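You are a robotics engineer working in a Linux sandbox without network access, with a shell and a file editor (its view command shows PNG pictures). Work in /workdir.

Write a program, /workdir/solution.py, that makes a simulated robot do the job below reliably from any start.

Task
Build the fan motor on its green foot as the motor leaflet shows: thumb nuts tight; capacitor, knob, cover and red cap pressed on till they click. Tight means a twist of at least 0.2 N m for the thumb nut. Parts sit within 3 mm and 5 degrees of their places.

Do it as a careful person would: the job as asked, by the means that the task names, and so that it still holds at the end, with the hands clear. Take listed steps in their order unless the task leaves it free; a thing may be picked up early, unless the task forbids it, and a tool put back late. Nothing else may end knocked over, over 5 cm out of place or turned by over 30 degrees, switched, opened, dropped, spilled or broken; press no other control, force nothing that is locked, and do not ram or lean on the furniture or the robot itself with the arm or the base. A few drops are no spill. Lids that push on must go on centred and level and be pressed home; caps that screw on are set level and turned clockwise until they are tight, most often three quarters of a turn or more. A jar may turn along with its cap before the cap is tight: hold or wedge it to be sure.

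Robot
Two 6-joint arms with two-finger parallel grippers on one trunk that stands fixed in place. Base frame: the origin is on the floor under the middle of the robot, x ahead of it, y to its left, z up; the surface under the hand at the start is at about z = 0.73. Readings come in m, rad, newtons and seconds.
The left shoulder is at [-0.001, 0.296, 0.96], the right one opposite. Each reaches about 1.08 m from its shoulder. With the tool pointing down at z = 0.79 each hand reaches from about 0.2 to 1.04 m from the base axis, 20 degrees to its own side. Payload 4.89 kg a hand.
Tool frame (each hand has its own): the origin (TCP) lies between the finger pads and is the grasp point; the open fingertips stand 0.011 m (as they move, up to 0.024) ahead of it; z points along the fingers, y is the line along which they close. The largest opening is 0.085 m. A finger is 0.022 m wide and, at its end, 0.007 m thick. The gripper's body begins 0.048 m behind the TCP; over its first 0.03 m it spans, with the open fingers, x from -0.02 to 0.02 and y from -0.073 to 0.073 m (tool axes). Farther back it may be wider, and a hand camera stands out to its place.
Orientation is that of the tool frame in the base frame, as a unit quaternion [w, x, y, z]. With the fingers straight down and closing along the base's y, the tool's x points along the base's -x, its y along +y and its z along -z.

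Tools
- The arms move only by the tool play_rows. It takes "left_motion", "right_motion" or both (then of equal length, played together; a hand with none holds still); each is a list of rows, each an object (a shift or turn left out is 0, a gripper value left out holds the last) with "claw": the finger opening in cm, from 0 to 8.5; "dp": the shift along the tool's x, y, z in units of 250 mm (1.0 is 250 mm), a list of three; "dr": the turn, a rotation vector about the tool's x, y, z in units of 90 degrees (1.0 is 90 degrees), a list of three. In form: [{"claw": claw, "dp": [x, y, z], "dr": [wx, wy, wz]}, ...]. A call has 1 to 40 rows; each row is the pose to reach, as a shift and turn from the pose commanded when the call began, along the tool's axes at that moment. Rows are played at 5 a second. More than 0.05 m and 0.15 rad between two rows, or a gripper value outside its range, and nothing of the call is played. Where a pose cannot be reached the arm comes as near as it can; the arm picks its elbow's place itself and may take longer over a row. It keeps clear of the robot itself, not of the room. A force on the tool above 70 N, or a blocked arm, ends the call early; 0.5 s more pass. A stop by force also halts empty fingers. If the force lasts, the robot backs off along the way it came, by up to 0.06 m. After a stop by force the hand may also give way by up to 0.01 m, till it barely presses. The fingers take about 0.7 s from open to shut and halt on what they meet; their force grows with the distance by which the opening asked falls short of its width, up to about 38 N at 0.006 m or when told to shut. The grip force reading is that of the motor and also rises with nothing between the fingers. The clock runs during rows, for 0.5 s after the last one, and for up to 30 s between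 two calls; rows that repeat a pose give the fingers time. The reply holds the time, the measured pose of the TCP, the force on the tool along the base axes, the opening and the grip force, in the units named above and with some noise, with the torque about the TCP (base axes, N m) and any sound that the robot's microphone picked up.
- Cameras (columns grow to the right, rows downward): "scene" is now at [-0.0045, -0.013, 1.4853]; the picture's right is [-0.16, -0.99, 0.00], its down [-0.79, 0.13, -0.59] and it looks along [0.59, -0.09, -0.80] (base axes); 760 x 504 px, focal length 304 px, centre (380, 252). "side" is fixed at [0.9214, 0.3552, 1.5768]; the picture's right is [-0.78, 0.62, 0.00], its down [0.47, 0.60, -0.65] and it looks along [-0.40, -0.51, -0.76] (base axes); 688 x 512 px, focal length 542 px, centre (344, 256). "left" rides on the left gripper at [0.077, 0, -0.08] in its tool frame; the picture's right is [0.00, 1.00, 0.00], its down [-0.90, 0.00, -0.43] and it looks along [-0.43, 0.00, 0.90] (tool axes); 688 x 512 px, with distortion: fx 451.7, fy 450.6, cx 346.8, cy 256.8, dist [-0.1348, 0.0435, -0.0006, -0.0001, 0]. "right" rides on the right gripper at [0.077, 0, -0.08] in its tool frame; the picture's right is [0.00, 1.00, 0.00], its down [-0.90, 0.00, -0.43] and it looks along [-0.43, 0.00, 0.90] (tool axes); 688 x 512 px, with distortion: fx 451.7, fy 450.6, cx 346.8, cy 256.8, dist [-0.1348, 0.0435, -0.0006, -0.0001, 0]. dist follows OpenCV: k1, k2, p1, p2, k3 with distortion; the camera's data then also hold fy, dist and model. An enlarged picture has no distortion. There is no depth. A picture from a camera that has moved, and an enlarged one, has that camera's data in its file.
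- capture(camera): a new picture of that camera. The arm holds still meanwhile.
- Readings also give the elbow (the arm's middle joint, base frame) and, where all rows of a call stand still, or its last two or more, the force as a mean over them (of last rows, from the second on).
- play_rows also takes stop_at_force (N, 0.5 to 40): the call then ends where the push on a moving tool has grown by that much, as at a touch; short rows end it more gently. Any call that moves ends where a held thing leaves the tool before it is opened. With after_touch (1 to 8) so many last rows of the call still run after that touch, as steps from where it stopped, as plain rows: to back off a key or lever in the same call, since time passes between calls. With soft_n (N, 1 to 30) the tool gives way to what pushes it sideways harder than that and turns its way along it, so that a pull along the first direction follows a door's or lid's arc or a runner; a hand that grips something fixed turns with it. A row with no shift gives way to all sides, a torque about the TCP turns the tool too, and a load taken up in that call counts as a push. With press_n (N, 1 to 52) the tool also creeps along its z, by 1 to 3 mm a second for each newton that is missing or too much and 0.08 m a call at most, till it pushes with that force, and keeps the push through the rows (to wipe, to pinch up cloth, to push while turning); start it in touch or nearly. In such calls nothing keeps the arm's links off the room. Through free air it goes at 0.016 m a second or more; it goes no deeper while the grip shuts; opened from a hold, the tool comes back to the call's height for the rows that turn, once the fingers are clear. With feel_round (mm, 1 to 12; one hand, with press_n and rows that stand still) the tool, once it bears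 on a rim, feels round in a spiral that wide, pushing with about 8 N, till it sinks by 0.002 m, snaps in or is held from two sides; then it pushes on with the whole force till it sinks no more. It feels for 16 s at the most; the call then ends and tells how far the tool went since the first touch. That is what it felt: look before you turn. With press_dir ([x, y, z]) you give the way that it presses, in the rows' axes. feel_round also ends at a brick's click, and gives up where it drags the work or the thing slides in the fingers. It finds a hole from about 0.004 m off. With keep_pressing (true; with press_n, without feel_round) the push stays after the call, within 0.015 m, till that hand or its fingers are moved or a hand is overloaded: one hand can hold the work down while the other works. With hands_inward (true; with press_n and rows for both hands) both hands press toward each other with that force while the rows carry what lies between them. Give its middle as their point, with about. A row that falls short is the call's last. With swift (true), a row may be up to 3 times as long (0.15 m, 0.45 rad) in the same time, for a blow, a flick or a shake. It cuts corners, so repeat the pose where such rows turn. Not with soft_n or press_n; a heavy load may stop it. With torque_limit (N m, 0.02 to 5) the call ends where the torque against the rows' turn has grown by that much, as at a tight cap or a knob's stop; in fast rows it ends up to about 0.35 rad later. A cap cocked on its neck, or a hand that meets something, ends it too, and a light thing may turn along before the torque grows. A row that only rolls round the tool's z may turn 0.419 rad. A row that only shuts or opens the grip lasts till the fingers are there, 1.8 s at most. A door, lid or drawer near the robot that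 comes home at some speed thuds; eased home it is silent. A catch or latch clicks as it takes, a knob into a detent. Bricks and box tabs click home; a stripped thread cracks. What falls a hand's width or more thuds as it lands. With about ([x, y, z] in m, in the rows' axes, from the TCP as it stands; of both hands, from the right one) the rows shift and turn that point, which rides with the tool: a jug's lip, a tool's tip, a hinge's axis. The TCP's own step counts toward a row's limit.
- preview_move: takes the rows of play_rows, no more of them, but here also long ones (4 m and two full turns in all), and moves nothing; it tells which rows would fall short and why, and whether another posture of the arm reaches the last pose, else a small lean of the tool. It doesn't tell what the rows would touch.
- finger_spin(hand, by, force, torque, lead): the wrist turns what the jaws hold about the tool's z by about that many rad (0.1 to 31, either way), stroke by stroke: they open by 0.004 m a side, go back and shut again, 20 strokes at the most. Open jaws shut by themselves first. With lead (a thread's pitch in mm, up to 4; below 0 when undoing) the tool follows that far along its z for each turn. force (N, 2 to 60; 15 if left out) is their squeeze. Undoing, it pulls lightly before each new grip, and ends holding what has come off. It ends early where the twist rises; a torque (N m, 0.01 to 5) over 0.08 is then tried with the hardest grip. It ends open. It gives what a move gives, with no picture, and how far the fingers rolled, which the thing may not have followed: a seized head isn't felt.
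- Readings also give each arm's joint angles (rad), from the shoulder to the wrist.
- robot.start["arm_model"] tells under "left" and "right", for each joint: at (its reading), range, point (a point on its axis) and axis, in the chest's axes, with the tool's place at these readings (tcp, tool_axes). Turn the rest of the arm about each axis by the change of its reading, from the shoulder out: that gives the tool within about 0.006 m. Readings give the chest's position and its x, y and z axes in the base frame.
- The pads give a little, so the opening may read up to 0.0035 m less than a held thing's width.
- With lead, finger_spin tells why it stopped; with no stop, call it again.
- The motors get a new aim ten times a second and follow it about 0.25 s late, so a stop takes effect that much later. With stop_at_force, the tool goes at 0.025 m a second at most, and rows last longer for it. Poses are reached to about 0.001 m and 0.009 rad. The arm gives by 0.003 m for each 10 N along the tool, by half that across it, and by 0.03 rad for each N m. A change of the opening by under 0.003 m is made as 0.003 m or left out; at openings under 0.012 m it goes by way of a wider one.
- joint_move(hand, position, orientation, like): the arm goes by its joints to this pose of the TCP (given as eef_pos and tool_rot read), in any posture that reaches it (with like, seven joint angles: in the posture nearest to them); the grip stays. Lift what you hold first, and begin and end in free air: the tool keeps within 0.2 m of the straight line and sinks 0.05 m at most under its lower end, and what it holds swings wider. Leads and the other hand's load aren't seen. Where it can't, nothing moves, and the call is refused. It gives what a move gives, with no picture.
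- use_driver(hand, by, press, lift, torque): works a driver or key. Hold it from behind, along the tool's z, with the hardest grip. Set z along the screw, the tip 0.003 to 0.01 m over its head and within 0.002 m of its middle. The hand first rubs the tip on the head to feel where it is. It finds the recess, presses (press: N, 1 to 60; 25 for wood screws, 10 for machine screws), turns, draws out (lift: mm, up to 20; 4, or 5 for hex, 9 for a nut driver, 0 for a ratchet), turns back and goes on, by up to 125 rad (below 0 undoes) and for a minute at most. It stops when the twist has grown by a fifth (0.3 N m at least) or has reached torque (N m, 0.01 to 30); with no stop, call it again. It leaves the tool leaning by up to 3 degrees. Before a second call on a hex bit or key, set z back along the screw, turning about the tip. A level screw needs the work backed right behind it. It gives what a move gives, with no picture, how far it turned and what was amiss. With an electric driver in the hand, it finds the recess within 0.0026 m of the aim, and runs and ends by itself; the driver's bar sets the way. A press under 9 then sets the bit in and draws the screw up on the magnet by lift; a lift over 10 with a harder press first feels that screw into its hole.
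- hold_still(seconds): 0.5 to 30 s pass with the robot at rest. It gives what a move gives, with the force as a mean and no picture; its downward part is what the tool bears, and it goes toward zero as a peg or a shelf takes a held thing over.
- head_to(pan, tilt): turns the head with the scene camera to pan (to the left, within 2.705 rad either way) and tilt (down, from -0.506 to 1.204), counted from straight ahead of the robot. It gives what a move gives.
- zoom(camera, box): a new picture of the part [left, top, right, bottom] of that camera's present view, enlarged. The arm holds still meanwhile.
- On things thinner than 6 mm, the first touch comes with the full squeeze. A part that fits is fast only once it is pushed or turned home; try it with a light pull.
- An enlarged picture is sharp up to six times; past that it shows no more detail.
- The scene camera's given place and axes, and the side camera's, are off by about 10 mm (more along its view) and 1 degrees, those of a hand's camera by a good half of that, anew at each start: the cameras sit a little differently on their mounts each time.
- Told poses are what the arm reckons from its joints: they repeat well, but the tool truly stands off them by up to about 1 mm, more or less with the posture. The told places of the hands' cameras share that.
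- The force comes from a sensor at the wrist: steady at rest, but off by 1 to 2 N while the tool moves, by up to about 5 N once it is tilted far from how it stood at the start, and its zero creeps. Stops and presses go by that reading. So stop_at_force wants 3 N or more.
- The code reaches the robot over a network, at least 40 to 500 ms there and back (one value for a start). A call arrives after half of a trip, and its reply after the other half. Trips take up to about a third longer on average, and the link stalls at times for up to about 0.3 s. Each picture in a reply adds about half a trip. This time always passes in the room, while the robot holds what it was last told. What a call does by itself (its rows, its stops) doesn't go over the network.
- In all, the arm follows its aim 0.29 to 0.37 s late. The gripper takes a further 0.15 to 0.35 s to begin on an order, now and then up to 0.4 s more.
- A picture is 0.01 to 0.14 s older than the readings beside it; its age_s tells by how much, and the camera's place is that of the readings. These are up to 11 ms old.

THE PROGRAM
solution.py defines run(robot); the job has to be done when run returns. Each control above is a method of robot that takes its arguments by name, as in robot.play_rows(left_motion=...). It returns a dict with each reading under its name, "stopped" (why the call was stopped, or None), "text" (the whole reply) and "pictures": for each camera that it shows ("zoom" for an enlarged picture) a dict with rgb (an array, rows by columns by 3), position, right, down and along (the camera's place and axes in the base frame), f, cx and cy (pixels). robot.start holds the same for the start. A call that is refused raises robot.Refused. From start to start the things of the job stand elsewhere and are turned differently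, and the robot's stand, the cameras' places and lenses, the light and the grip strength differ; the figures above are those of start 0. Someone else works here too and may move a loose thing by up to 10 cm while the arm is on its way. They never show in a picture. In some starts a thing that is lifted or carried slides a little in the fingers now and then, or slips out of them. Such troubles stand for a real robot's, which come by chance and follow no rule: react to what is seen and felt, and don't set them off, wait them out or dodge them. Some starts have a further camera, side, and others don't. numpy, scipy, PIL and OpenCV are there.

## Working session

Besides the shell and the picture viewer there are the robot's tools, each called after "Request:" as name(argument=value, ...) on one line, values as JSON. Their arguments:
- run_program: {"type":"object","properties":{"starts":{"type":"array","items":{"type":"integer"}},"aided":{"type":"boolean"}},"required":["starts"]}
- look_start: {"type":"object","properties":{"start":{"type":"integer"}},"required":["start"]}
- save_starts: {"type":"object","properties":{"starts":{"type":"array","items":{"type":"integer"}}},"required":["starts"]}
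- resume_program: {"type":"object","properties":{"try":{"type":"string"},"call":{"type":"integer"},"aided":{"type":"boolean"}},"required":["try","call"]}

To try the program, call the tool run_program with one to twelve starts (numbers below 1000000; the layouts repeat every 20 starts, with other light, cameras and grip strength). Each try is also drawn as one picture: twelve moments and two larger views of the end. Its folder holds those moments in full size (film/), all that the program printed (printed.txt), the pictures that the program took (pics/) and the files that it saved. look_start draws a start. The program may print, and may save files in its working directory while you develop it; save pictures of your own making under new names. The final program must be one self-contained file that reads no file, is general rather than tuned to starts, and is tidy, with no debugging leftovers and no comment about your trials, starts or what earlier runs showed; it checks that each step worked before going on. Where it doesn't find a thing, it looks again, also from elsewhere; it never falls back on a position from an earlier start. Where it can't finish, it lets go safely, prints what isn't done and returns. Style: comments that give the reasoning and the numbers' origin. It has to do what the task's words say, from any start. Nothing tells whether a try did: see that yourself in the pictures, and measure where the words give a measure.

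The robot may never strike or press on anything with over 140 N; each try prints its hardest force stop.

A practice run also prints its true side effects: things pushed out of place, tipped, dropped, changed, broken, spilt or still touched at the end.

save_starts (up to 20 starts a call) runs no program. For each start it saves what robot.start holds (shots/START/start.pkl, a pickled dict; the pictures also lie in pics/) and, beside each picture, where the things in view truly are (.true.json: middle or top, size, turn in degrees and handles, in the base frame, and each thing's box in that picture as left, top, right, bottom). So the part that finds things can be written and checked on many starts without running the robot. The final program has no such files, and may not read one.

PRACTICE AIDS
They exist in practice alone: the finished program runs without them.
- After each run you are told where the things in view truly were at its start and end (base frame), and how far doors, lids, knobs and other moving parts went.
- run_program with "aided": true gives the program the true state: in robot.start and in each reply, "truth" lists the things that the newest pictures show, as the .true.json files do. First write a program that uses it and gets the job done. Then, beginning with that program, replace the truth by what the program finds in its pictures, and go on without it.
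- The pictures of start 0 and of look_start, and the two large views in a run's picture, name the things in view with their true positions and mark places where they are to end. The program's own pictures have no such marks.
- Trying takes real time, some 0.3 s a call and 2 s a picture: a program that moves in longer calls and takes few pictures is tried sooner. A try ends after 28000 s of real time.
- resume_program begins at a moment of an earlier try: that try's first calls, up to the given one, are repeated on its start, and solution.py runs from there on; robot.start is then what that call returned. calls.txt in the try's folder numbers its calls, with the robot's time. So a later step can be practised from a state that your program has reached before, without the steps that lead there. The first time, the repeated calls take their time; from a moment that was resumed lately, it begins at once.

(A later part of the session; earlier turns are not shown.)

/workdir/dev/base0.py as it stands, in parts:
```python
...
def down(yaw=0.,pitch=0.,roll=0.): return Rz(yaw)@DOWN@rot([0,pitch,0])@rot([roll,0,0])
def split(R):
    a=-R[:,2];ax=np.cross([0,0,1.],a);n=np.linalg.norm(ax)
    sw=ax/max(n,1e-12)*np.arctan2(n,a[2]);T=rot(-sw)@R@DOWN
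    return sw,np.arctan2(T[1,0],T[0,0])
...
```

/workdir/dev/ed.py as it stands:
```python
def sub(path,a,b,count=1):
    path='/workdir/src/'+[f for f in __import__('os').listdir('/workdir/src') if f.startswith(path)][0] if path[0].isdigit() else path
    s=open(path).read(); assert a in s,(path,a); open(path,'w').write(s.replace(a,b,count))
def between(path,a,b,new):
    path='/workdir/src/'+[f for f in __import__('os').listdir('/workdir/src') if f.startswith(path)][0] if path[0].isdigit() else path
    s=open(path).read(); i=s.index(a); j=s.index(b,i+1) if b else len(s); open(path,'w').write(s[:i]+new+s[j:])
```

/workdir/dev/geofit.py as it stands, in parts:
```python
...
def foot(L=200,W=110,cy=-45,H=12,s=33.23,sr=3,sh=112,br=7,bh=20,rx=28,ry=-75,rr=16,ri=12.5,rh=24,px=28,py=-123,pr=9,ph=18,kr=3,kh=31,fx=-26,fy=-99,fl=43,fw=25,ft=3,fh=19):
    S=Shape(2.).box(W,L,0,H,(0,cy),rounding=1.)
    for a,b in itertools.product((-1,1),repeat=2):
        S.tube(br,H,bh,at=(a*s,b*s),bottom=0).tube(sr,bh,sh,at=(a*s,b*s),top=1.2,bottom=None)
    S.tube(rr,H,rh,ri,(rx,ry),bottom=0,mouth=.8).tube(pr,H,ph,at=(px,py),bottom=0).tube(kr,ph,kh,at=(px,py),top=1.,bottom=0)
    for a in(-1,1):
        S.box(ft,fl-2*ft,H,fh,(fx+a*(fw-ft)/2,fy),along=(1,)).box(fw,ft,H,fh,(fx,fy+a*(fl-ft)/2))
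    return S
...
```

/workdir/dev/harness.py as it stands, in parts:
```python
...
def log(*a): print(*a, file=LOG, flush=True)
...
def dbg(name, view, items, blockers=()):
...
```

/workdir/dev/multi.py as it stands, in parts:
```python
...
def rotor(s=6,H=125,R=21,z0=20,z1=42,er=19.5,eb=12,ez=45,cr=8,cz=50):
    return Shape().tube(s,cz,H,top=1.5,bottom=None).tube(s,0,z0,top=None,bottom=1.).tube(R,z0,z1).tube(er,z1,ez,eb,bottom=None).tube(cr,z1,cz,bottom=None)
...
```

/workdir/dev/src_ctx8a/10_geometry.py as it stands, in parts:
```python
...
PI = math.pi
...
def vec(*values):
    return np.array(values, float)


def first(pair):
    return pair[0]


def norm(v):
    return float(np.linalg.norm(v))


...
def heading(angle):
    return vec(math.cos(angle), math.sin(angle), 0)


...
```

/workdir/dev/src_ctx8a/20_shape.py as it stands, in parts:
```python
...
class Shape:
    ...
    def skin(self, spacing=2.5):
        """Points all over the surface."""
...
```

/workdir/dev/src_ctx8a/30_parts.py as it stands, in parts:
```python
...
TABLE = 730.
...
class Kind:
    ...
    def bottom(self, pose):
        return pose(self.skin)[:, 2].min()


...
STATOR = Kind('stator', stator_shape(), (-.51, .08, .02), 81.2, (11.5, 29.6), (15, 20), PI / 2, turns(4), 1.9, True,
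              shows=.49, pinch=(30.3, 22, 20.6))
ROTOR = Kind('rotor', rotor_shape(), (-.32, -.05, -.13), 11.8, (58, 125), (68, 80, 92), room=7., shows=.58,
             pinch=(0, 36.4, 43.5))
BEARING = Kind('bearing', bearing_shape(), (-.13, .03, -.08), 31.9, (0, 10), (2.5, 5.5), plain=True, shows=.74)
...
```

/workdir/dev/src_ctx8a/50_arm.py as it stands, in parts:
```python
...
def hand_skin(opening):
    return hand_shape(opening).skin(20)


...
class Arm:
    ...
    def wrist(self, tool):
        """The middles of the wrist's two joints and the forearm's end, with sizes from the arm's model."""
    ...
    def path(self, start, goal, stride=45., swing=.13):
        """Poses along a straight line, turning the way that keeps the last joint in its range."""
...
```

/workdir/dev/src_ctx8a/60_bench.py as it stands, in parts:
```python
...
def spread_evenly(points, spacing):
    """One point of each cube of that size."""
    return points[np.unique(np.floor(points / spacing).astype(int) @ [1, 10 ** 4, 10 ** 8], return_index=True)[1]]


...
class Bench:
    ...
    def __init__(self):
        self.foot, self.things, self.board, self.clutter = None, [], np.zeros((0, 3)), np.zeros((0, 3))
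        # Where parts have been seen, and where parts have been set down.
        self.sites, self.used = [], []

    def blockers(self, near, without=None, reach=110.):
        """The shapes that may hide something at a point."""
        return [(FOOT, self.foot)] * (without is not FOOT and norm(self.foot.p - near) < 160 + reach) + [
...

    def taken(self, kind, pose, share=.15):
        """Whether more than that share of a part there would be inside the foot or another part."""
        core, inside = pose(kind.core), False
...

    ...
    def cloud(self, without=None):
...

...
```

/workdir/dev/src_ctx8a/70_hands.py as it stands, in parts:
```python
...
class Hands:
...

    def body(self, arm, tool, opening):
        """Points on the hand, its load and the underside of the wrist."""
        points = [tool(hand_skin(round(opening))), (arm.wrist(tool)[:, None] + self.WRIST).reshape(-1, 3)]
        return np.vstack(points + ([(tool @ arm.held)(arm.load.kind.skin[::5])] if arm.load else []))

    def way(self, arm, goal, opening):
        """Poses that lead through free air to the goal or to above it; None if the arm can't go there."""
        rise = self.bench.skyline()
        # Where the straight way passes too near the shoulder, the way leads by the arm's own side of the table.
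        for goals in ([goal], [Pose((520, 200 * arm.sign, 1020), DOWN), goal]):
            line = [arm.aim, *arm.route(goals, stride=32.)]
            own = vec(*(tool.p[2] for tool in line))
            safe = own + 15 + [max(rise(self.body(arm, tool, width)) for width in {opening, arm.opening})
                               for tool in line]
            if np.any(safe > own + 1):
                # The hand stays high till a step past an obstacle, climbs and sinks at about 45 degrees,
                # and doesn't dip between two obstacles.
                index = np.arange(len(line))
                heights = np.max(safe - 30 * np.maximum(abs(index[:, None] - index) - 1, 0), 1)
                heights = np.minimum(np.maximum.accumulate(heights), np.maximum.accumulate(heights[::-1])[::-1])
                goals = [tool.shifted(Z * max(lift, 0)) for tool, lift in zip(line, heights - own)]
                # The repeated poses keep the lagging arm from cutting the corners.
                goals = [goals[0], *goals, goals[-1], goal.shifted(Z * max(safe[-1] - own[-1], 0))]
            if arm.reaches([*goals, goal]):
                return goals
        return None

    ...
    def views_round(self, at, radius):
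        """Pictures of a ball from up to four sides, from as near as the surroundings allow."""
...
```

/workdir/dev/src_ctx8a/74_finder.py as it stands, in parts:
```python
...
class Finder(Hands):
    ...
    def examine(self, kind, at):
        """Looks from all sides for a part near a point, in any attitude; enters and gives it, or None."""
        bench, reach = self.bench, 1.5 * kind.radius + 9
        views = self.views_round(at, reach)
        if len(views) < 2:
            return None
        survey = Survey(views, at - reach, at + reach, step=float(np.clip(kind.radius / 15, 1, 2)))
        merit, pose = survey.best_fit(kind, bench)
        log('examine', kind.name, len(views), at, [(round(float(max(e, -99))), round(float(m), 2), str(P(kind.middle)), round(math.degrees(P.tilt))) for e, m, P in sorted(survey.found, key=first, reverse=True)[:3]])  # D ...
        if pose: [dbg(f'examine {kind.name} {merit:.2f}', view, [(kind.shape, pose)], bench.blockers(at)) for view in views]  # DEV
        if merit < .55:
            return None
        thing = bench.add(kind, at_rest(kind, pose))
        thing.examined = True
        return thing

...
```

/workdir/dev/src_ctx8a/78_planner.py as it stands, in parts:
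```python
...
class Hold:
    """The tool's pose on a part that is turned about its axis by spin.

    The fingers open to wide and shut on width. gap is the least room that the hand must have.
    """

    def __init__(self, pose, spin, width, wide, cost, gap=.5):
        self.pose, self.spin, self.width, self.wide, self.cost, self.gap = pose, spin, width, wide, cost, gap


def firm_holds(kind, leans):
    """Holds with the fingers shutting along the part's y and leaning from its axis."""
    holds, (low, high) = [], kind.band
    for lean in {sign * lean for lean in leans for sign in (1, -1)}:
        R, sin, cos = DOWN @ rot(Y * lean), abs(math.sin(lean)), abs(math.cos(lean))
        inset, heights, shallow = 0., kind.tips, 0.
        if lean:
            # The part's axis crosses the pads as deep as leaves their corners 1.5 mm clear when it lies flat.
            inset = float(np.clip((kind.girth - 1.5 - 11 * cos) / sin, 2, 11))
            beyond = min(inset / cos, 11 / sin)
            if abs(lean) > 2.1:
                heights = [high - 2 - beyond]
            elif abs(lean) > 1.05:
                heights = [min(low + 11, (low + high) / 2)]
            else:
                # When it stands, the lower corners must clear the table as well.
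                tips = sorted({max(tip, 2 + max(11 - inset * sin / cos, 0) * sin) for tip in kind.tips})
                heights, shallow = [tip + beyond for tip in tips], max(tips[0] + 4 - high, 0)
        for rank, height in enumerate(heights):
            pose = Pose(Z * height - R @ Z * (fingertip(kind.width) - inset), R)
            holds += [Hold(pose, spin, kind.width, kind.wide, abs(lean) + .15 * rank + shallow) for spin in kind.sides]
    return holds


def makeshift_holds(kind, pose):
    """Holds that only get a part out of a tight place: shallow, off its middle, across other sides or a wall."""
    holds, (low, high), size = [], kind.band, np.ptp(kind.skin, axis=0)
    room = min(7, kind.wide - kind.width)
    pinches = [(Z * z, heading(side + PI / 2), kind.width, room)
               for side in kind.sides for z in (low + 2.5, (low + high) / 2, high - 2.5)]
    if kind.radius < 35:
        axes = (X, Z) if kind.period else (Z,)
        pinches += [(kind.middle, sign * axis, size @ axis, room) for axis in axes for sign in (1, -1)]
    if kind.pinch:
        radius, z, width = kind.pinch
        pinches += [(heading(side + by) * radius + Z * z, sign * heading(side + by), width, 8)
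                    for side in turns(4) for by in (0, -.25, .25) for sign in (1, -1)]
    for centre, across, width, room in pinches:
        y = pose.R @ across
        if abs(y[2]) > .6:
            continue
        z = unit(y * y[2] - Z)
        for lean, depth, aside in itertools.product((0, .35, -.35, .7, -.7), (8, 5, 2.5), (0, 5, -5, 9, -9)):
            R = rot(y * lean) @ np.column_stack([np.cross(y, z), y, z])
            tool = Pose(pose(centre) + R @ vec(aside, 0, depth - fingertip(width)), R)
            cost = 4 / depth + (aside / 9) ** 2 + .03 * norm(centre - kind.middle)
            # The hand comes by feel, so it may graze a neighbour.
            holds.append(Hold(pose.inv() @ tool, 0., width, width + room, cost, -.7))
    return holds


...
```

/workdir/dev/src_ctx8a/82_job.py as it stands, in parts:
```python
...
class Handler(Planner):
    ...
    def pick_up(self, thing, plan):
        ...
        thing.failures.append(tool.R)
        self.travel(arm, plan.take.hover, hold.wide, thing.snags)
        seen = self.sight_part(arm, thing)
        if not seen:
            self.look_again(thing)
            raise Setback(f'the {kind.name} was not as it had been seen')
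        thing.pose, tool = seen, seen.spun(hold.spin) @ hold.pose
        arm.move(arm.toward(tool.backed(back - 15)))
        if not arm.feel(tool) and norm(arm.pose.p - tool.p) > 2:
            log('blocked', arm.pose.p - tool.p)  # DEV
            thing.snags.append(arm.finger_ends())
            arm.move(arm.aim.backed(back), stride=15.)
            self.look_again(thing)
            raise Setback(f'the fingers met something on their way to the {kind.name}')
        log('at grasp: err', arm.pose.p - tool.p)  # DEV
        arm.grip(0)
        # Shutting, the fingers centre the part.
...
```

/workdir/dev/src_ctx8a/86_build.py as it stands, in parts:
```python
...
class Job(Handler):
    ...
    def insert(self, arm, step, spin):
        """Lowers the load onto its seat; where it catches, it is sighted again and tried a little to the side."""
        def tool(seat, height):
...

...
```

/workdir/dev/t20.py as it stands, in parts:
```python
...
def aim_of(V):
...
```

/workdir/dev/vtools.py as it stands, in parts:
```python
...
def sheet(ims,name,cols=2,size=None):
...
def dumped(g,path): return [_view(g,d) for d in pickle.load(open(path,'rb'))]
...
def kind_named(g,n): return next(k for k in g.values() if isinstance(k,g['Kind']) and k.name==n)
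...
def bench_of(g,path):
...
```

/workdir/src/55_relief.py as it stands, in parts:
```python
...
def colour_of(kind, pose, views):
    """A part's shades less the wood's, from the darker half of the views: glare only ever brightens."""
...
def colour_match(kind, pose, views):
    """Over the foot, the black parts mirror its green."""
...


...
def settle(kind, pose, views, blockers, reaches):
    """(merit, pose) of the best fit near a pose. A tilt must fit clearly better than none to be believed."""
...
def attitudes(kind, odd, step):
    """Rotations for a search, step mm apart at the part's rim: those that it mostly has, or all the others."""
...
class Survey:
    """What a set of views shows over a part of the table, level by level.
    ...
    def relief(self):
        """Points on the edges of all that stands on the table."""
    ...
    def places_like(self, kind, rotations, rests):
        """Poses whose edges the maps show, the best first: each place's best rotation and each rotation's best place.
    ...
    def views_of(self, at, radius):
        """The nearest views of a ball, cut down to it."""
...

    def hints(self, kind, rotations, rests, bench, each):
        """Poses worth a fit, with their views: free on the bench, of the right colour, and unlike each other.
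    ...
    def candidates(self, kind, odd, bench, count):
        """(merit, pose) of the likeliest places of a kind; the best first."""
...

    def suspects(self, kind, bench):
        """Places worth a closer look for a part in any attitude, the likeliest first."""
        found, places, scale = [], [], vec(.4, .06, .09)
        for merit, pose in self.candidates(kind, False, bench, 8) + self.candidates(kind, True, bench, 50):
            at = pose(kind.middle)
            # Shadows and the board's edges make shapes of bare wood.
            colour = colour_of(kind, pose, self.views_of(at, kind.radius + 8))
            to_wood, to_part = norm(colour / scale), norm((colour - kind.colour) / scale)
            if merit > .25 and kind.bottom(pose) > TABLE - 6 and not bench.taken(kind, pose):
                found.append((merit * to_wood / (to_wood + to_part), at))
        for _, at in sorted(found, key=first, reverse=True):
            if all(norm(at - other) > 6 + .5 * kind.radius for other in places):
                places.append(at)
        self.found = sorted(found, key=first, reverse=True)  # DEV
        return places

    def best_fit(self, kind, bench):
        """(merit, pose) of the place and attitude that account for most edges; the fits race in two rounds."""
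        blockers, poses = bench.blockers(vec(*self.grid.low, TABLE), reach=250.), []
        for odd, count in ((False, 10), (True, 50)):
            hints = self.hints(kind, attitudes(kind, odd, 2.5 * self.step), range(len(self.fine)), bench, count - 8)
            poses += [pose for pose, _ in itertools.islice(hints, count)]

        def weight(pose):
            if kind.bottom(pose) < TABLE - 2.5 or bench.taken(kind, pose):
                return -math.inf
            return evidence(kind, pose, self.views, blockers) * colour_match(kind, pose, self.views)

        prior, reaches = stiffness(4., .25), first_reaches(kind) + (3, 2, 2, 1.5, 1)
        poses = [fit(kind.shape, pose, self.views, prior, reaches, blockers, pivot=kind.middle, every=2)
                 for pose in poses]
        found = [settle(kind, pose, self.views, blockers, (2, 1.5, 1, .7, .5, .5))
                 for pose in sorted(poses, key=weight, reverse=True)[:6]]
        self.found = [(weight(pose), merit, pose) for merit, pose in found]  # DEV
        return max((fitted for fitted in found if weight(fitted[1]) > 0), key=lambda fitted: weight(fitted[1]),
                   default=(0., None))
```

```bash
cd /workdir && cat > /tmp/e2.py <<'E'
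import sys;sys.path.insert(0,'dev')
from ed import *
between('55','    def suspects(','    def best_fit(','''    def suspects(self, kind, bench):
        """Places worth a closer look for a part in any attitude, the likeliest first."""
        found, places, scale, apart = [], [], vec(.4, .06, .09), 6 + .5 * kind.radius
        for merit, pose in self.candidates(kind, False, bench, 8) + self.candidates(kind, True, bench, 50):
            at, height = pose(kind.middle), kind.bottom(pose) - TABLE
            # Shadows and the board's edges make shapes of bare wood.
            colour = colour_of(kind, pose, self.views_of(at, kind.radius + 8))
            to_wood, to_part = norm(colour / scale), norm((colour - kind.colour) / scale)
            # Less likely are places high up and away from the motor, and those that were searched before.
            doubts = int(height > 14 and norm((at - bench.foot.p)[:2]) > 130)
            doubts += sum(other is kind and norm(at - place) < apart for other, place in bench.searched)
            if merit > .25 and height > -6 and not bench.taken(kind, pose):
                found.append((merit * to_wood / (to_wood + to_part) * .6 ** doubts, at))
        for _, at in sorted(found, key=first, reverse=True):
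            if all(norm(at - other) > apart for other in places):
                places.append(at)
        self.found = sorted(found, key=first, reverse=True)  # DEV
        return places

''')
between('55','        return max((fitted for fitted in found',None,'''        merit, pose = max(found, key=lambda fitted: weight(fitted[1]), default=(0., None))
        # The smallest part gives 30 mm in each view, chance matches up to 7.
        return (merit, pose) if pose and weight(pose) > 10 * len(self.views) else (0., None)
''')
sub('60','''        # Where parts have been seen, and where parts have been set down.
        self.sites, self.used = [], []
''','''        # Where parts have been seen, where parts have been set down, and where a kind was looked for in vain.
        self.sites, self.used, self.searched = [], [], []
''')
sub('74','''        views = self.views_round(at, reach)
        if len(views) < 2:
            return None
        survey = Survey(views, at - reach, at + reach, step=float(np.clip(kind.radius / 15, 1, 2)))
        merit, pose = survey.best_fit(kind, bench)
        log('examine', kind.name, len(views), at, [(round(float(max(e, -99))), round(float(m), 2), str(P(kind.middle)), round(math.degrees(P.tilt))) for e, m, P in sorted(survey.found, key=first, reverse=True)[:3]])  # DEV
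        if pose: [dbg(f'examine {kind.name} {merit:.2f}', view, [(kind.shape, pose)], bench.blockers(at)) for view in views]  # DEV
        if merit < .55:
            return None
''','''        views, merit, pose = self.views_round(at, reach), 0., None
        if len(views) > 1:
            survey = Survey(views, at - reach, at + reach, step=float(np.clip(kind.radius / 15, 1, 2)))
            merit, pose = survey.best_fit(kind, bench)
            log('examine', kind.name, len(views), at, [(round(float(max(e, -99))), round(float(m), 2), str(P(kind.middle)), round(math.degrees(P.tilt))) for e, m, P in sorted(survey.found, key=first, reverse=True)[:3]])  # DEV
        if pose: [dbg(f'examine {kind.name} {merit:.2f}', view, [(kind.shape, pose)], bench.blockers(at)) for view in views]  # DEV
        if merit < .55:
            bench.searched.append((kind, at))
            return None
''')
E
python /tmp/e2.py; (python dev/t20.py 24.28 24.51 24.52 23.31 23.37 > /tmp/t20.out 2>&1 &) ; W=190 dev/lg 24.51 "== state 3" 90 | grep -v "^dump\|^AIM"
```

```text
== state 3 after call 152 t=254.9 real 734 cpu 145 281 153
PLAN stage rotor right lean 111 width 43.5 cost 1.58 tip 38.1 crowd 1.07 0.00 doubt 0.0
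    take [746.25  43.44 767.48] lean [ -6.69 -23.54] yaw 20.8 
    put [435.67 128.77 767.48] lean [  5.98 -23.73] yaw 50.8
hover: merit 0.91 colour 0.98 flip [123] moved [ 0.04 -0.01  0.2 ] [718.63  30.06 751.93] lean [-28.3   85.61] yaw -161.7
blocked [-0.87  0.27  1.78]
examine rotor 4 [777.97  49.68 751.75] [(253, 0.78, '[777.95  49.69 751.49]', 90), (253, 0.78, '[777.95  49.69 751.48]', 90), (-87, 0.38, '[779.01  54.2  759.09]', 77)]
SETBACK the fingers met something on their way to the rotor
PLAN stage rotor left lean 90 width 11.8 cost 1.97 tip 65.5 crowd 0.51 0.00 doubt 0.0
    take [777.31  61.17 770.95] lean [-28.48  -9.44] yaw -161.7 
    put [454.82 139.74 770.95] lean [29.38 -6.07] yaw -11.7
hover: merit 1.08 colour 0.99 flip [143] moved [0.34 0.78 0.  ] [718.97  30.81 751.73] lean [-28.45  85.36] yaw -161.6
at grasp: err [ 0.45 -0.17 -0.03]
SETBACK the rotor is not in the fingers
examine rotor 4 [777.82  49.82 751.75] [(377, 0.95, '[788.2   47.58 751.46]', 90), (377, 0.95, '[788.2   47.58 751.46]', 90), (242, 0.78, '[738.9   30.41 751.27]', 90)]
PLAN stage rotor left lean 90 width 11.8 cost 1.97 tip 65.5 crowd 0.66 0.00 doubt 0.0
    take [787.36  59.05 770.95] lean [-28.32  -9.91] yaw 19.3 
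    put [469.51 156.45 770.95] lean [-22.74  19.57] yaw -40.7
hover: merit 0.88 colour 0.98 flip [111] moved [-0.34  0.69  0.06] [728.86  27.64 751.78] lean [-29.58  85.03] yaw -160.8
at grasp: err [ 0.15 -0.07  0.07]
SETBACK the rotor is not in the fingers
examine rotor 3 [788.47  48.49 751.78] [(218, 0.87, '[804.84  41.52 751.17]', 90), (217, 0.87, '[804.84  41.52 751.17]', 90), (130, 0.69, '[752.85  29.93 753.35]', 88)]
PLAN stage rotor left lean 90 width 11.8 cost 3.71 tip 127.5 crowd 0.20 0.00 doubt 0.0
    take [865.71  66.86 770.95] lean [-29.24  -6.7 ] yaw 12.9 
    put [525.39 141.51 770.95] lean [-28.68   8.82] yaw -17.1
hover: merit 0.98 colour 0.98 flip [90] moved [-0.21  0.67  0.04] [743.71  28.22 751.77] lean [-19.96  87.77] yaw -167.2
at grasp: err [-0.04 -0.05 -0.81]
in hand: merit 0.09 [0.05 0.09 0.06 0.09 0.07 0.08] shift [ 3.73 -0.3   3.12] turn [-0.06 14.36  0.98]
examine rotor 4 [460.03 150.37 742.85] [(-99, 0.11, '[489.19 129.97 804.2 ]', 157), (-99, 0.1, '[495.29 114.86 826.29]', 91), (-99, 0.1, '[490.79 119.06 817.1 ]', 122)]
examine rotor 4 [575.1  109.66 750.26] [(344, 0.91, '[573.89 110.13 751.1 ]', 90), (344, 0.91, '[573.89 110.13 751.09]', 90), (-99, 0.19, '[611.79  77.79 832.98]', 82)]
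PLAN stage rotor right lean 90 width 11.8 cost 2.30 tip 122.5 crowd 0.00 0.00 doubt 0.0
    take [520.04 136.58 768.42] lean [-0.  0.] yaw -26.2 
    put [350.16  26.59 768.42] lean [-0.  0.] yaw 33.8
hover: merit 0.95 colour 1.00 flip [106] moved [-0.49  0.5  -0.08] [629.5   83.07 751.64] lean [-39.63 -80.77] yaw -26.1
at grasp: err [ 0.33 -0.7   0.38]
in hand: merit 0.57 [0.14 0.36 0.57 0.29 0.18 0.17] shift [-2.19  0.26 -1.77] turn [ 0.28 -7.01  3.67]
examine rotor 4 [400.1   60.07 744.09] [(277, 0.82, '[397.57  63.84 752.01]', 90), (277, 0.82, '[397.57  63.84 752.01]', 90), (105, 0.62, '[438.77  95.85 752.23]', 90)]
PLAN build rotor left lean -36 width 11.8 cost 0.62 tip 72.6 crowd 0.00 0.00 doubt 0.0
    take [373.75  45.35 759.68] lean [ 33.4  -43.03] yaw -142.2 
    put [553.81 -55.55 845.03] lean [-17.81 -30.74] yaw -30.1
hover: merit 1.06 colour 1.00 flip [179] moved [-0.15 -0.62 -0.05] [446.8  101.54 751.68] lean [ 55.1  -71.11] yaw 37.8
at grasp: err [-0.02  0.09 -0.05]
in hand: merit 1.04 [1.04 0.93 0.93 0.94 0.93 0.5 ] shift [-0.13 -0.14 -0.27] turn [ 0.06 -0.18 -0.28]
foot: support 0.53 shift [-0.83  0.15 -0.37] now [559.87 -59.39 729.99] lean [-0. -0.] yaw 0.0
mate: support 0.57 top moved [ 0.53 -0.24  0.12] off [ 0.53 -0.24 57.52]
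down [0. 0.]: height 1.07 off [ 0.88 -0.58] force [-0.9  0.8 -2.5]
after: merit 1.30 rel. seat [-0.49 -0.73  0.01] tilt 0.5
== state 4 after call 409 t=746.0 real 1431 cpu 383 281 198
PLAN build sleeve left lean -0 width 19.6 cost 0.15 tip 5.5 crowd 0.00 0.28 doubt 0.0
    take [ 352.91 -309.82  760.03] lean [-0.  0.] yaw -60.0 
    put [559.87 -59.39 834.02] lean [-0. -0.] yaw -15.0
hover: merit 1.00 colour 0.95 flip [70] moved [0.67 1.01 0.01] [ 353.58 -308.81  730.01] lean [-0.   -0.01] yaw -0.0
at grasp: err [-0.03  0.08  0.11]
in hand: merit 1.08 [1.08 0.96 0.97 0.96 0.97 0.31] shift [-0.51 -0.09 -0.  ] turn [0.03 0.   0.  ]
foot: support 0.55 shift [ 0.36 -0.4   0.38] now [560.23 -59.8  730.37] lean [-0. -0.] yaw -0.0
mate: support 0.72 top moved [0.4  0.44 0.02] off [ 0.4   0.44 73.02]
down [0. 0.]: height -0.65 off [ 0.17 -0.09] force [-0.3  0.3  1. ]
after: merit 0.99 rel. seat [0.48 0.58 0.01] tilt 0.1
== state 5 after call 431 t=773.0 real 1472 cpu 385 281 198
PLAN build bearing left lean -0 width 31.9 cost 0.00 tip 2.5 crowd 0.00 0.05 doubt 0.0
    take [383.17 -64.55 756.22] lean [-0.  0.] yaw -45.0 
    put [560.23 -59.79 840.89] lean [-0. -0.] yaw -30.0
hover: merit 1.13 colour 0.99 flip [193] moved [0.42 0.18 0.08] [383.58 -64.37 730.08] lean [-0.02 -0.02] yaw 0.0
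at grasp: err [ 0.17 -0.57 -0.74]
in hand: merit 1.16 [1.16 1.02 1.02 1.02 0.33 0.28] shift [-0.4   0.24 -0.32] turn [-0.09 -0.04 -0.  ]
foot: support 0.57 shift [ 0.01 -0.05  0.  ] now [560.24 -59.85 730.37] lean [-0. -0.] yaw -0.0
mate: support 0.71 top moved [-0.09  0.14  0.01] off [ 0.3   0.58 62.72]
down [0. 0.]: height -0.37 off [ 0.75 -0.36] force [-0.3  0.   0.7]
after: merit 1.12 rel. seat [0.95 0.83 0.04] tilt 0.3
== state 6 after call 453 t=799.1 real 1514 cpu 386 281 198
PLAN build silver end shield left lean -0 width 25.8 cost 0.00 tip 33.5 crowd 0.00 0.05 doubt 0.0
    take [590.8  160.3  787.71] lean [-0.  0.] yaw -19.9 
    put [560.24 -59.84 855.87] lean [-0. -0.] yaw -22.5
hover: merit 0.09 colour 0.90 flip [-192, -173] moved [-1.08 -0.07 42.  ] [589.72 160.23 772.  ] lean [-0. -0.] yaw -177.3
examine silver end shield 4 [590.8 160.3 751. ] [(2205, 1.06, '[591.09 178.82 750.76]', 0), (932, 0.67, '[591.1  178.82 750.76]', 0), (-99, 0.36, '[592.48 179.21 760.38]', 15)]
SETBACK the silver end shield was not as it had been seen
PLAN build silver end shield left lean -0 width 25.8 cost 0.00 tip 33.5 crowd 0.00 0.05 doubt 0.0
    take [591.09 178.82 787.71] lean [-0.  0.] yaw -19.5 
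    put [560.24 -59.84 855.87] lean [-0. -0.] yaw -22.5
hover: merit 1.03 colour 1.00 flip [562] moved [-0.01  0.13  0.38] [591.09 178.95 730.38] lean [ 0.03 -0.1 ] yaw 3.0
at grasp: err [ 0.35  0.16 -0.04]
```

```bash
cd /workdir && cat > /tmp/e3.py <<'E'
import sys;sys.path.insert(0,'dev')
from ed import *
sub('78','''    The fingers open to wide and shut on width. gap is the least room that the hand must have.
    """

    def __init__(self, pose, spin, width, wide, cost, gap=.5):
        self.pose, self.spin, self.width, self.wide, self.cost, self.gap = pose, spin, width, wide, cost, gap
''','''    The fingers open to wide and shut on width. gap is the least room that the hand must have,
    and slack how far it may stop short.
    """

    def __init__(self, pose, spin, width, wide, cost, gap=.5, slack=2.):
        self.pose, self.spin, self.width, self.wide = pose, spin, width, wide
        self.cost, self.gap, self.slack = cost, gap, slack
''')
sub('78','if abs(lean) > 2.1:','if abs(lean) > 2.1 and kind is not ROTOR:')
sub('78','''    pinches = [(Z * z, heading(side + PI / 2), kind.width, room)
               for side in kind.sides for z in (low + 2.5, (low + high) / 2, high - 2.5)]
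''','''    # The heavy parts get out of a shallow hold, and the rotor swings down if it is held far from its core.
    depths = (8, 5) if kind in (ROTOR, STATOR) else (8, 5, 2.5)
    heights = (low + 11,) if kind is ROTOR else (low + 2.5, (low + high) / 2, high - 2.5)
    pinches = [(Z * z, heading(side + PI / 2), kind.width, room) for side in kind.sides for z in heights]
''')
sub('78','(0, .35, -.35, .7, -.7), (8, 5, 2.5), (0, 5','(0, .35, -.35, .7, -.7), depths, (0, 5')
sub('78','width + room, cost, -.7))','width + room, cost, -.7, max(depth / 2, 2)))')
sub('82','norm(arm.pose.p - tool.p) > 2:','norm(arm.pose.p - tool.p) > hold.slack:')
between('70','    def body(','    def way(','''    def body(self, arm, tool, opening):
        """Points on the hand, the underside of the wrist and the load, which may swing down if it is the rotor."""
        points = [tool(hand_skin(round(opening))), (arm.wrist(tool)[:, None] + self.WRIST).reshape(-1, 3)]
        if arm.load:
            points.append((tool @ arm.held)(arm.load.kind.skin[::5]))
            points += [tool.p - Z * norm(arm.held.p)] * (arm.load.kind is ROTOR)
        return np.vstack(points)

''')
E
python /tmp/e3.py; W=175 dev/lg 24.28 | grep -v "^dump\|^AIM\|^    \|^at grasp\|^foot\|^mate\|^down\|^after\|^stud\|^stroke\|^adjust\|^in hand\|^hover\|^pressed\|^home" | cut -c1-150 | head -90
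```

```text
stock: missing [] 
== state 0 after call 68 t=98.5 real 425 cpu 76 275 149
PLAN build black end shield right lean -0 width 40.9 cost 0.00 tip 3.0 crowd 0.00 0.00 doubt 0.0
== state 1 after call 90 t=159.8 real 493 cpu 77 275 153
PLAN build bearing left lean -0 width 31.9 cost 0.15 tip 5.5 crowd 0.00 1.55 doubt 0.0
SETBACK the bearing is not in the fingers
examine bearing 4 [405.73  65.58 784.43] [(-9, 0.06, '[411.11  83.16 773.28]', 59), (-14, 0.07, '[409.19  84.85 769.02]', 28), (-99, 0.06, '[410.51  8
PLAN stage bearing left lean -17 width 31.9 cost 0.30 tip 5.3 crowd 0.00 0.00 doubt 0.0
examine bearing 4 [539.66  79.95 735.35] [(297, 0.76, '[539.7   79.39 735.34]', 0), (287, 0.74, '[540.06  79.54 735.67]', 0), (285, 0.75, '[539.81  79
PLAN build bearing left lean -0 width 31.9 cost 0.15 tip 5.5 crowd 0.00 1.55 doubt 0.0
== state 2 after call 247 t=362.4 real 841 cpu 153 275 174
PLAN build stator right lean -0 width 81.2 cost 0.15 tip 20.0 crowd 0.00 0.00 doubt 0.0
== state 3 after call 272 t=399.9 real 894 cpu 155 275 174
PLAN build rotor right lean -56 width 11.8 cost 0.98 tip 75.1 crowd 0.24 0.18 doubt 0.0
== state 4 after call 296 t=432.9 real 944 cpu 158 275 174
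PLAN build sleeve right lean -0 width 19.6 cost 0.15 tip 5.5 crowd 0.00 0.26 doubt 0.0
== state 5 after call 322 t=465.0 real 995 cpu 161 275 174
stock: missing ['bearing'] 
examine bearing 4 [655.26 -52.04 750.8 ] [(2, 0.07, '[660.69 -48.71 746.01]', 92), (1, 0.38, '[655.01 -52.5  758.97]', 80), (-6, 0.01, '[670.62 -67.96
examine bearing 4 [662.78 -96.76 751.37] [(-14, 0.13, '[ 678.73 -107.6   752.07]', 77), (-16, 0.02, '[662.07 -77.1  776.99]', 10), (-16, 0.02, '[663.0
examine bearing 4 [ 672.11 -118.4   746.99] [(0, 0.27, '[ 676.05 -122.58  745.6 ]', 69), (-6, 0.06, '[ 685.35 -120.19  759.09]', 67), (-9, 0.09, '[ 68
examine bearing 4 [ 556.14 -407.79  788.74] [(-11, 0.03, '[ 536.65 -394.12  793.58]', 84), (-11, 0.04, '[ 550.79 -415.59  789.16]', 65), (-22, 0.03, '
examine bearing 4 [408.62 245.02 774.06] [(-3, 0.33, '[416.83 234.51 756.58]', 78), (-22, 0.28, '[400.13 231.45 769.99]', 75), (-37, 0.28, '[409.06 25
examine bearing 4 [643.51  34.81 748.2 ] [(25, 0.19, '[654.38  26.75 745.56]', 76), (13, 0.17, '[656.4   21.47 761.54]', 78), (13, 0.15, '[650.03  53.
examine bearing 4 [610.4  224.23 745.22] [(36, 0.25, '[622.77 219.4  757.15]', 92), (24, 0.24, '[624.94 225.17 763.51]', 65), (20, 0.19, '[617.27 223.
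SETBACK no bearing was found
stock: missing ['bearing'] 
examine bearing 4 [384.94  21.55 761.5 ] [(343, 0.8, '[384.84  21.47 761.61]', 90), (11, 0.14, '[383.83  26.09 763.33]', 68), (-4, 0.08, '[380.48  10.
PLAN stage bearing right lean 90 width 31.9 cost 0.88 tip 2.5 crowd 0.16 0.00 doubt 0.0
SETBACK the bearing is not in the fingers
examine bearing 4 [297.71 168.5  745.94] [(210, 0.77, '[289.42 178.3  746.45]', 90), (111, 0.58, '[287.34 180.78 747.18]', 90), (-34, 0.29, '[294.49 1
PLAN stage bearing left lean -36 width 31.9 cost 0.62 tip 8.4 crowd 0.00 0.00 doubt 0.0
blocked [-43.18 -37.79  42.61]
examine bearing 4 [289.27 177.2  745.9 ] [(223, 0.71, '[289.54 178.38 746.63]', 90), (221, 0.7, '[289.25 178.21 746.6 ]', 89), (-31, 0.3, '[294.48 182
SETBACK the fingers met something on their way to the bearing
PLAN stage bearing right lean 90 width 10.0 cost 0.50 tip 5.0 crowd 0.00 0.00 doubt 0.0
examine bearing 4 [300.5  170.56 746.04] [(253, 0.76, '[302.46 173.22 746.3 ]', 90), (12, 0.39, '[299.85 176.63 747.93]', 71), (0, 0.3, '[308.44 166.4
PLAN stage bearing right lean 90 width 10.0 cost 0.50 tip 5.0 crowd 0.00 0.00 doubt 0.0
examine bearing 4 [299.49 110.63 745.86] [(231, 0.73, '[295.08 107.54 746.76]', 90), (5, 0.37, '[292.02 109.98 747.94]', 72), (-7, 0.29, '[300.08  99.
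PLAN stage bearing right lean 90 width 10.0 cost 0.50 tip 5.0 crowd 0.00 0.00 doubt 0.0
examine bearing 4 [580.08 -60.13 746.83] [(422, 0.93, '[577.65 -60.18 746.18]', 90), (51, 0.43, '[578.45 -64.   747.29]', 73), (33, 0.4, '[577.16 -55.
PLAN stage bearing right lean -36 width 31.9 cost 0.62 tip 8.4 crowd 0.02 0.00 doubt 0.0
examine bearing 4 [ 590.58 -130.32  735.16] [(670, 1.11, '[ 590.67 -129.97  735.08]', 0), (668, 1.1, '[ 590.67 -129.97  735.08]', 0), (667, 1.1, '[ 59
PLAN build bearing right lean -0 width 31.9 cost 0.00 tip 2.5 crowd 0.00 0.05 doubt 0.0
== state 6 after call 820 t=1173.6 real 1977 cpu 348 275 172
PLAN build silver end shield right lean -0 width 25.8 cost 0.00 tip 33.5 crowd 0.00 0.05 doubt 0.0
== state 7 after call 845 t=1204.2 real 2028 cpu 350 275 172
PLAN build thumb nut right lean -0 width 24.5 cost 0.00 tip 6.0 crowd 0.00 0.07 doubt 0.0
   tighten 0.190 at -2.31
   tighten 0.220 at -2.43
   tighten 0.380 at -2.55
== state 8 after call 926 t=1322.2 real 2309 cpu 351 275 172
PLAN build thumb nut right lean -0 width 24.5 cost 0.00 tip 6.0 crowd 0.00 0.07 doubt 0.0
   tighten 0.130 at -1.44
   tighten 0.270 at -1.73
   tighten 0.300 at -1.85
   tighten 0.330 at -1.97
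== state 9 after call 1008 t=1443.4 real 2594 cpu 352 275 172
PLAN build thumb nut left lean -0 width 24.5 cost 0.00 tip 6.0 crowd 0.00 0.07 doubt 0.0
   tighten 0.260 at -2.14
   tighten 0.240 at -2.26
   tighten 0.220 at -2.38
== state 10 after call 1095 t=1576.8 real 2946 cpu 355 275 172
PLAN build thumb nut left lean -0 width 24.5 cost 0.00 tip 6.0 crowd 0.00 0.07 doubt 0.0
   tighten 0.310 at -2.11
== state 11 after call 1168 t=1689.6 real 3262 cpu 356 275 172
PLAN build knob right lean -0 width 24.4 cost 0.15 tip 6.0 crowd 0.00 0.05 doubt 0.0
== state 12 after call 1195 t=1726.1 real 3320 cpu 358 275 172
examine capacitor 4 [ 542.64 -280.36  747.88] [(512, 1.1, '[ 542.87 -280.43  747.54]', 76), (511, 1.1, '[ 542.87 -280.43  747.54]', 76), (511, 1.1, '[
PLAN build capacitor left lean 56 width 25.1 cost 1.13 tip 40.3 crowd 1.95 0.00 doubt 0.0
== state 13 after call 1241 t=1787.5 real 3424 cpu 366 275 172
PLAN build terminal block left lean -0 width 18.1 cost 0.00 tip 8.0 crowd 0.00 0.61 doubt 0.0
SETBACK the terminal block is not in the fingers
examine terminal block 4 [382.79  -7.52 759.68] [(141, 0.66, '[382.15  -7.89 757.2 ]', 63), (139, 0.61, '[386.05  -8.24 757.07]', 64), (138, 0.61, '[3
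PLAN stage terminal block right lean 0 width 35.8 cost 1.80 tip -0.5 crowd 1.18 0.00 doubt 0.0
examine terminal block 4 [382.15  -7.89 757.2 ] [(481, 1.23, '[384.23  -8.08 754.12]', 0), (481, 1.23, '[384.23  -8.07 754.13]', 0), (481, 1.23, '[384
SETBACK the terminal block was not as it had been seen
== state 14 after call 1325 t=1902.8 real 3551 cpu 392 275 172
PLAN build cover right lean -0 width 32.6 cost 0.15 tip 13.0 crowd 0.63 0.05 doubt 0.0
== state 15 after call 1349 t=1931.6 real 3597 cpu 393 275 172
PLAN build collar right lean -0 width 30.2 cost 0.00 tip 2.0 crowd 0.00 0.41 doubt 0.0
== state 16 after call 1371 t=1954.6 real 3638 cpu 395 275 172
PLAN build fan left lean -0 width 26.0 cost 0.00 tip 16.0 crowd 0.00 0.03 doubt 0.0
== state 17 after call 1395 t=1981.2 real 3681 cpu 397 275 172
PLAN build red cap left lean -0 width 22.1 cost 0.00 tip 2.5 crowd 0.00 0.55 doubt 0.0
```

```bash
cd /workdir && cat /tmp/t20.out | cut -c1-130; W=120 dev/lg 24.28 | grep "^dump\|^== state\|^examine\|stock" | head -24 | cut -c1-70
```

```text
24.28 2 bearing [405.9  65.  783.2] none
24.28 4 bearing 0.77 [539.7  79.4 735.3] 0 low 0.3 8s 303/0.77/0 285/0.75/0 153/0.57/0 92/0.49/21 91/0.48/28 68/0.45/39
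24.28 6 bearing [654.8 -51.7 750.1] none
24.28 7 bearing [662.8 -96.5 750.3] none
24.28 8 bearing [ 672.1 -118.3  746.5] none
24.28 9 bearing [ 556.3 -407.8  787.9] none
24.28 10 bearing [409.2 244.9 772.6] none
24.28 11 bearing [643.6  34.2 746.6] none
24.28 12 bearing 0.29 [622.4 219.  757.8] 91 low 11.8 9s 42/0.29/91 37/0.26/49 32/0.30/55 24/0.27/78 22/0.19/74 -1/0.31/69
24.28 14 bearing 0.80 [384.8  21.5 761.6] 90 low 15.6 4s 312/0.80/90 8/0.14/68 -6/0.04/76 -11/0.05/77 -13/0.04/61 -15/0.04/54
24.28 15 bearing 0.78 [289.4 178.3 746.4] 90 low 0.5 6s 210/0.78/90 209/0.78/90 -16/0.32/95 -16/0.31/71 -34/0.18/94 -34/0.29/62
dump 1 survey
stock: missing [] 
== state 0 after call 68 t=98.5 real 425 cpu 76 275 149
== state 1 after call 90 t=159.8 real 493 cpu 77 275 153
dump 2 round
examine bearing 4 [405.73  65.58 784.43] [(-9, 0.06, '[411.11  83.16 7
dump 3 round
dump 4 round
examine bearing 4 [539.66  79.95 735.35] [(297, 0.76, '[539.7   79.39 
== state 2 after call 247 t=362.4 real 841 cpu 153 275 174
== state 3 after call 272 t=399.9 real 894 cpu 155 275 174
== state 4 after call 296 t=432.9 real 944 cpu 158 275 174
== state 5 after call 322 t=465.0 real 995 cpu 161 275 174
dump 5 survey
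stock: missing ['bearing'] 
dump 6 round
examine bearing 4 [655.26 -52.04 750.8 ] [(2, 0.07, '[660.69 -48.71 74
dump 7 round
examine bearing 4 [662.78 -96.76 751.37] [(-14, 0.13, '[ 678.73 -107.6
dump 8 round
examine bearing 4 [ 672.11 -118.4   746.99] [(0, 0.27, '[ 676.05 -122.
dump 9 round
examine bearing 4 [ 556.14 -407.79  788.74] [(-11, 0.03, '[ 536.65 -39
dump 10 round
```

```bash
cd /workdir && cat > dev/t38.py <<'E'
# suspects on a dumped wide round: t38.py RUN.START dump state kind
import sys;sys.path.insert(0,'dev')
from t20 import *
run,n,state,name=sys.argv[1:5];d='runs/%03d_start%s'%(int(run.split('.')[0]),run.split('.')[1])
V=dumped(G,f'{d}/views/{n}_round.pkl');k=kind_named(G,name);at=aim_of(V);at[2]=740;print(len(V),at)
b=bench_of(G,f'{d}/state_{state}.pkl');b.things=[t for t in b.things if t.kind is not k or t.built]
t=time.time();reach=125+k.radius;sv=Survey(V,at-reach,at+reach);print('survey',time.time()-t)
S=sv.suspects(k,b);print(time.time()-t)
for s,at in sv.found[:8]: print(round(s,2),at)
for m,P in sv.candidates(k,True,b,50)[:5]: print('odd',round(m,2),P(k.middle),round(math.degrees(P.tilt)),round(colour_match(k,P,sv.views_of(P(k.middle),k.radius+8)),2))
sheet([v.rgb for v in V],'t',2,(560,417))
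E
python dev/t38.py 24.28 3 1 bearing
```

```text
4 [406.  65. 740.]
survey 0.6628563404083252
9.50246524810791
0.3 [384.9  21.3 762.1]
odd 0.54 [384.9  21.3 762.1] 90 0.93
odd 0.23 [505.1 159.4 761. ] 90 0.85
odd 0.23 [487.9  88.3 852.4] 101 0.64
odd 0.19 [331.7  49.1 855.7] 81 0.52
odd 0.18 [336.1 -46.4 868.1] 74 0.72
```

View /workdir/pics/t.png

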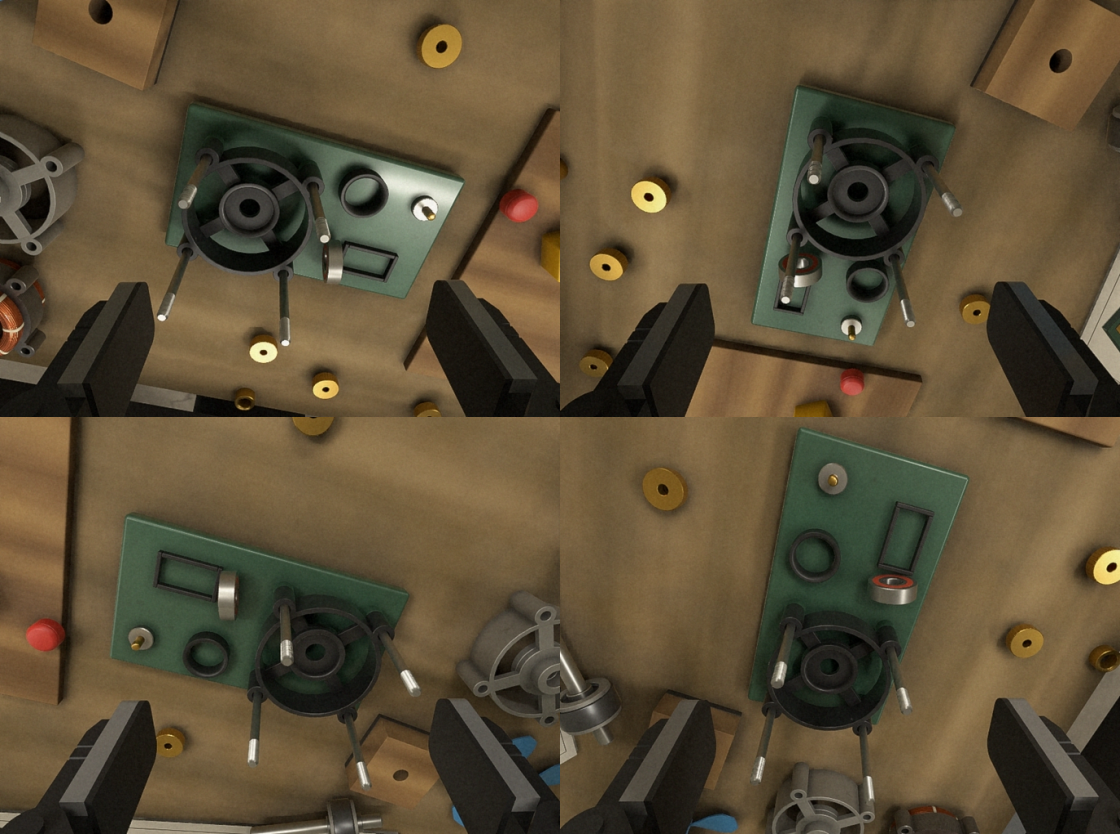

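```bash
cd /workdir && cat > dev/t39.py <<'E'
import sys;sys.path.insert(0,'dev')
from t20 import *
d='runs/024_start28';k=BEARING;true=vec(384.8,21.5,761.6)
for n,state,kindv in((3,1,'round'),(5,5,'survey')):
  V=dumped(G,f'{d}/views/{n}_{kindv}.pkl')
  b=bench_of(G,f'{d}/state_{state}.pkl');b.things=[t for t in b.things if t.kind is not k or t.built]
  for off in((0,0,0),(1,.6,0),(.4,1.2,0))[:3 if n==3 else 1]:
    at=vec(405.7,65.6,740)+off;reach=125+k.radius
    sv=Survey(V,at-reach,at+reach) if n==3 else Survey(V,b.foot.p+(-300,-630,0),b.foot.p+(450,400,70),TABLE+300)
    rests=range(0,len(sv.fine)-15,2);A=attitudes(k,True,5.)
    L=sv.places_like(k,A,rests)
    print(n,len(A),'rank in places',[(i,round(math.degrees(p.tilt))) for i,p in enumerate(L) if norm(p(k.middle)-true)<6][:5])
    H=[p for p,_ in itertools.islice(sv.hints(k,A,rests,b,2),50)]
    print('   rank in hints',[(i,round(math.degrees(p.tilt))) for i,p in enumerate(H) if norm(p(k.middle)-true)<6])
    for p in H:
        if norm(p(k.middle)-true)<6:
            m,q=settle(k,p,sv.views_of(p(k.middle),k.radius+8),b.blockers(p(k.middle)),(4,3,2,1.5,1,1,.7));print('      ',p(k.middle),round(m,2),q(k.middle),round(math.degrees(q.tilt)),b.taken(k,q))
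  pts=spread_evenly(sv.relief(),2.5);known=np.vstack([b.cloud()])
  new=pts[cKDTree(known).query(pts)[0]>5]
  pairs=cKDTree(new).query_pairs(5.,output_type='ndarray');lab=connected_components(coo_matrix((np.ones(len(pairs)),pairs.T),(len(new),)*2),directed=False)[1]
  cnt=np.bincount(lab)
  for i in np.argsort(-cnt)[:10]: print('   patch',cnt[i],new[lab==i].mean(0),np.ptp(new[lab==i],axis=0))
E
python dev/t39.py
```

```text
3 51 rank in places []
   rank in hints []
3 51 rank in places [(77, 68)]
   rank in hints [(18, 68)]
       [385.   26.5 762.6] 0.13 [384.8  24.7 763.8] 76 False
3 51 rank in places [(65, 90)]
   rank in hints [(15, 90)]
       [384.4  21.1 761.9] 0.54 [384.9  21.4 762.1] 90 False
   patch 194 [467.5 114.9 748.5] [28.8 49.1 26. ]
   patch 82 [412.  121.9 787.7] [33.3 15.5 10. ]
   patch 71 [457.6  71.7 757.7] [13.2 29.  18. ]
   patch 65 [349.7 -19.2 743. ] [ 5.8 51.8  8. ]
   patch 60 [380.2 152.5 740.8] [18.6 15.  14. ]
   patch 58 [387.9  26.5 775.1] [24.3 10.3  8. ]
   patch 49 [437.9  39.  756.8] [29.1 16.2 16. ]
   patch 42 [470.8  32.2 739.6] [ 3.9 45.6  8. ]
   patch 42 [350.   23.5 743.1] [ 5.3 31.7  6. ]
   patch 41 [417.2 162.8 744.1] [14.2 13.  16. ]
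5 51 rank in places [(113, 90)]
   rank in hints []
   patch 377 [471.5  38.7 740.5] [  9.4 197.5  14. ]
   patch 373 [486.1 176.4 758.9] [64.7 36.6 20. ]
   patch 201 [370.6 -86.  738. ] [174.    6.2   6. ]
   patch 196 [410.3 -60.8 740.7] [104.1   6.8   8. ]
   patch 168 [ 531.2 -151.8  739.7] [  6.6 117.7   8. ]
   patch 158 [531.8 168.6 750.8] [28.2 48.4 26. ]
   patch 158 [460.  115.3 765.2] [10.4 43.4 32. ]
   patch 149 [384.3  23.  774.4] [31.2 19.2 14. ]
   patch 126 [395.1 305.5 758.2] [62.  18.6 14. ]
   patch 126 [450.2 154.1 744.6] [40.7 11.6 18. ]
```

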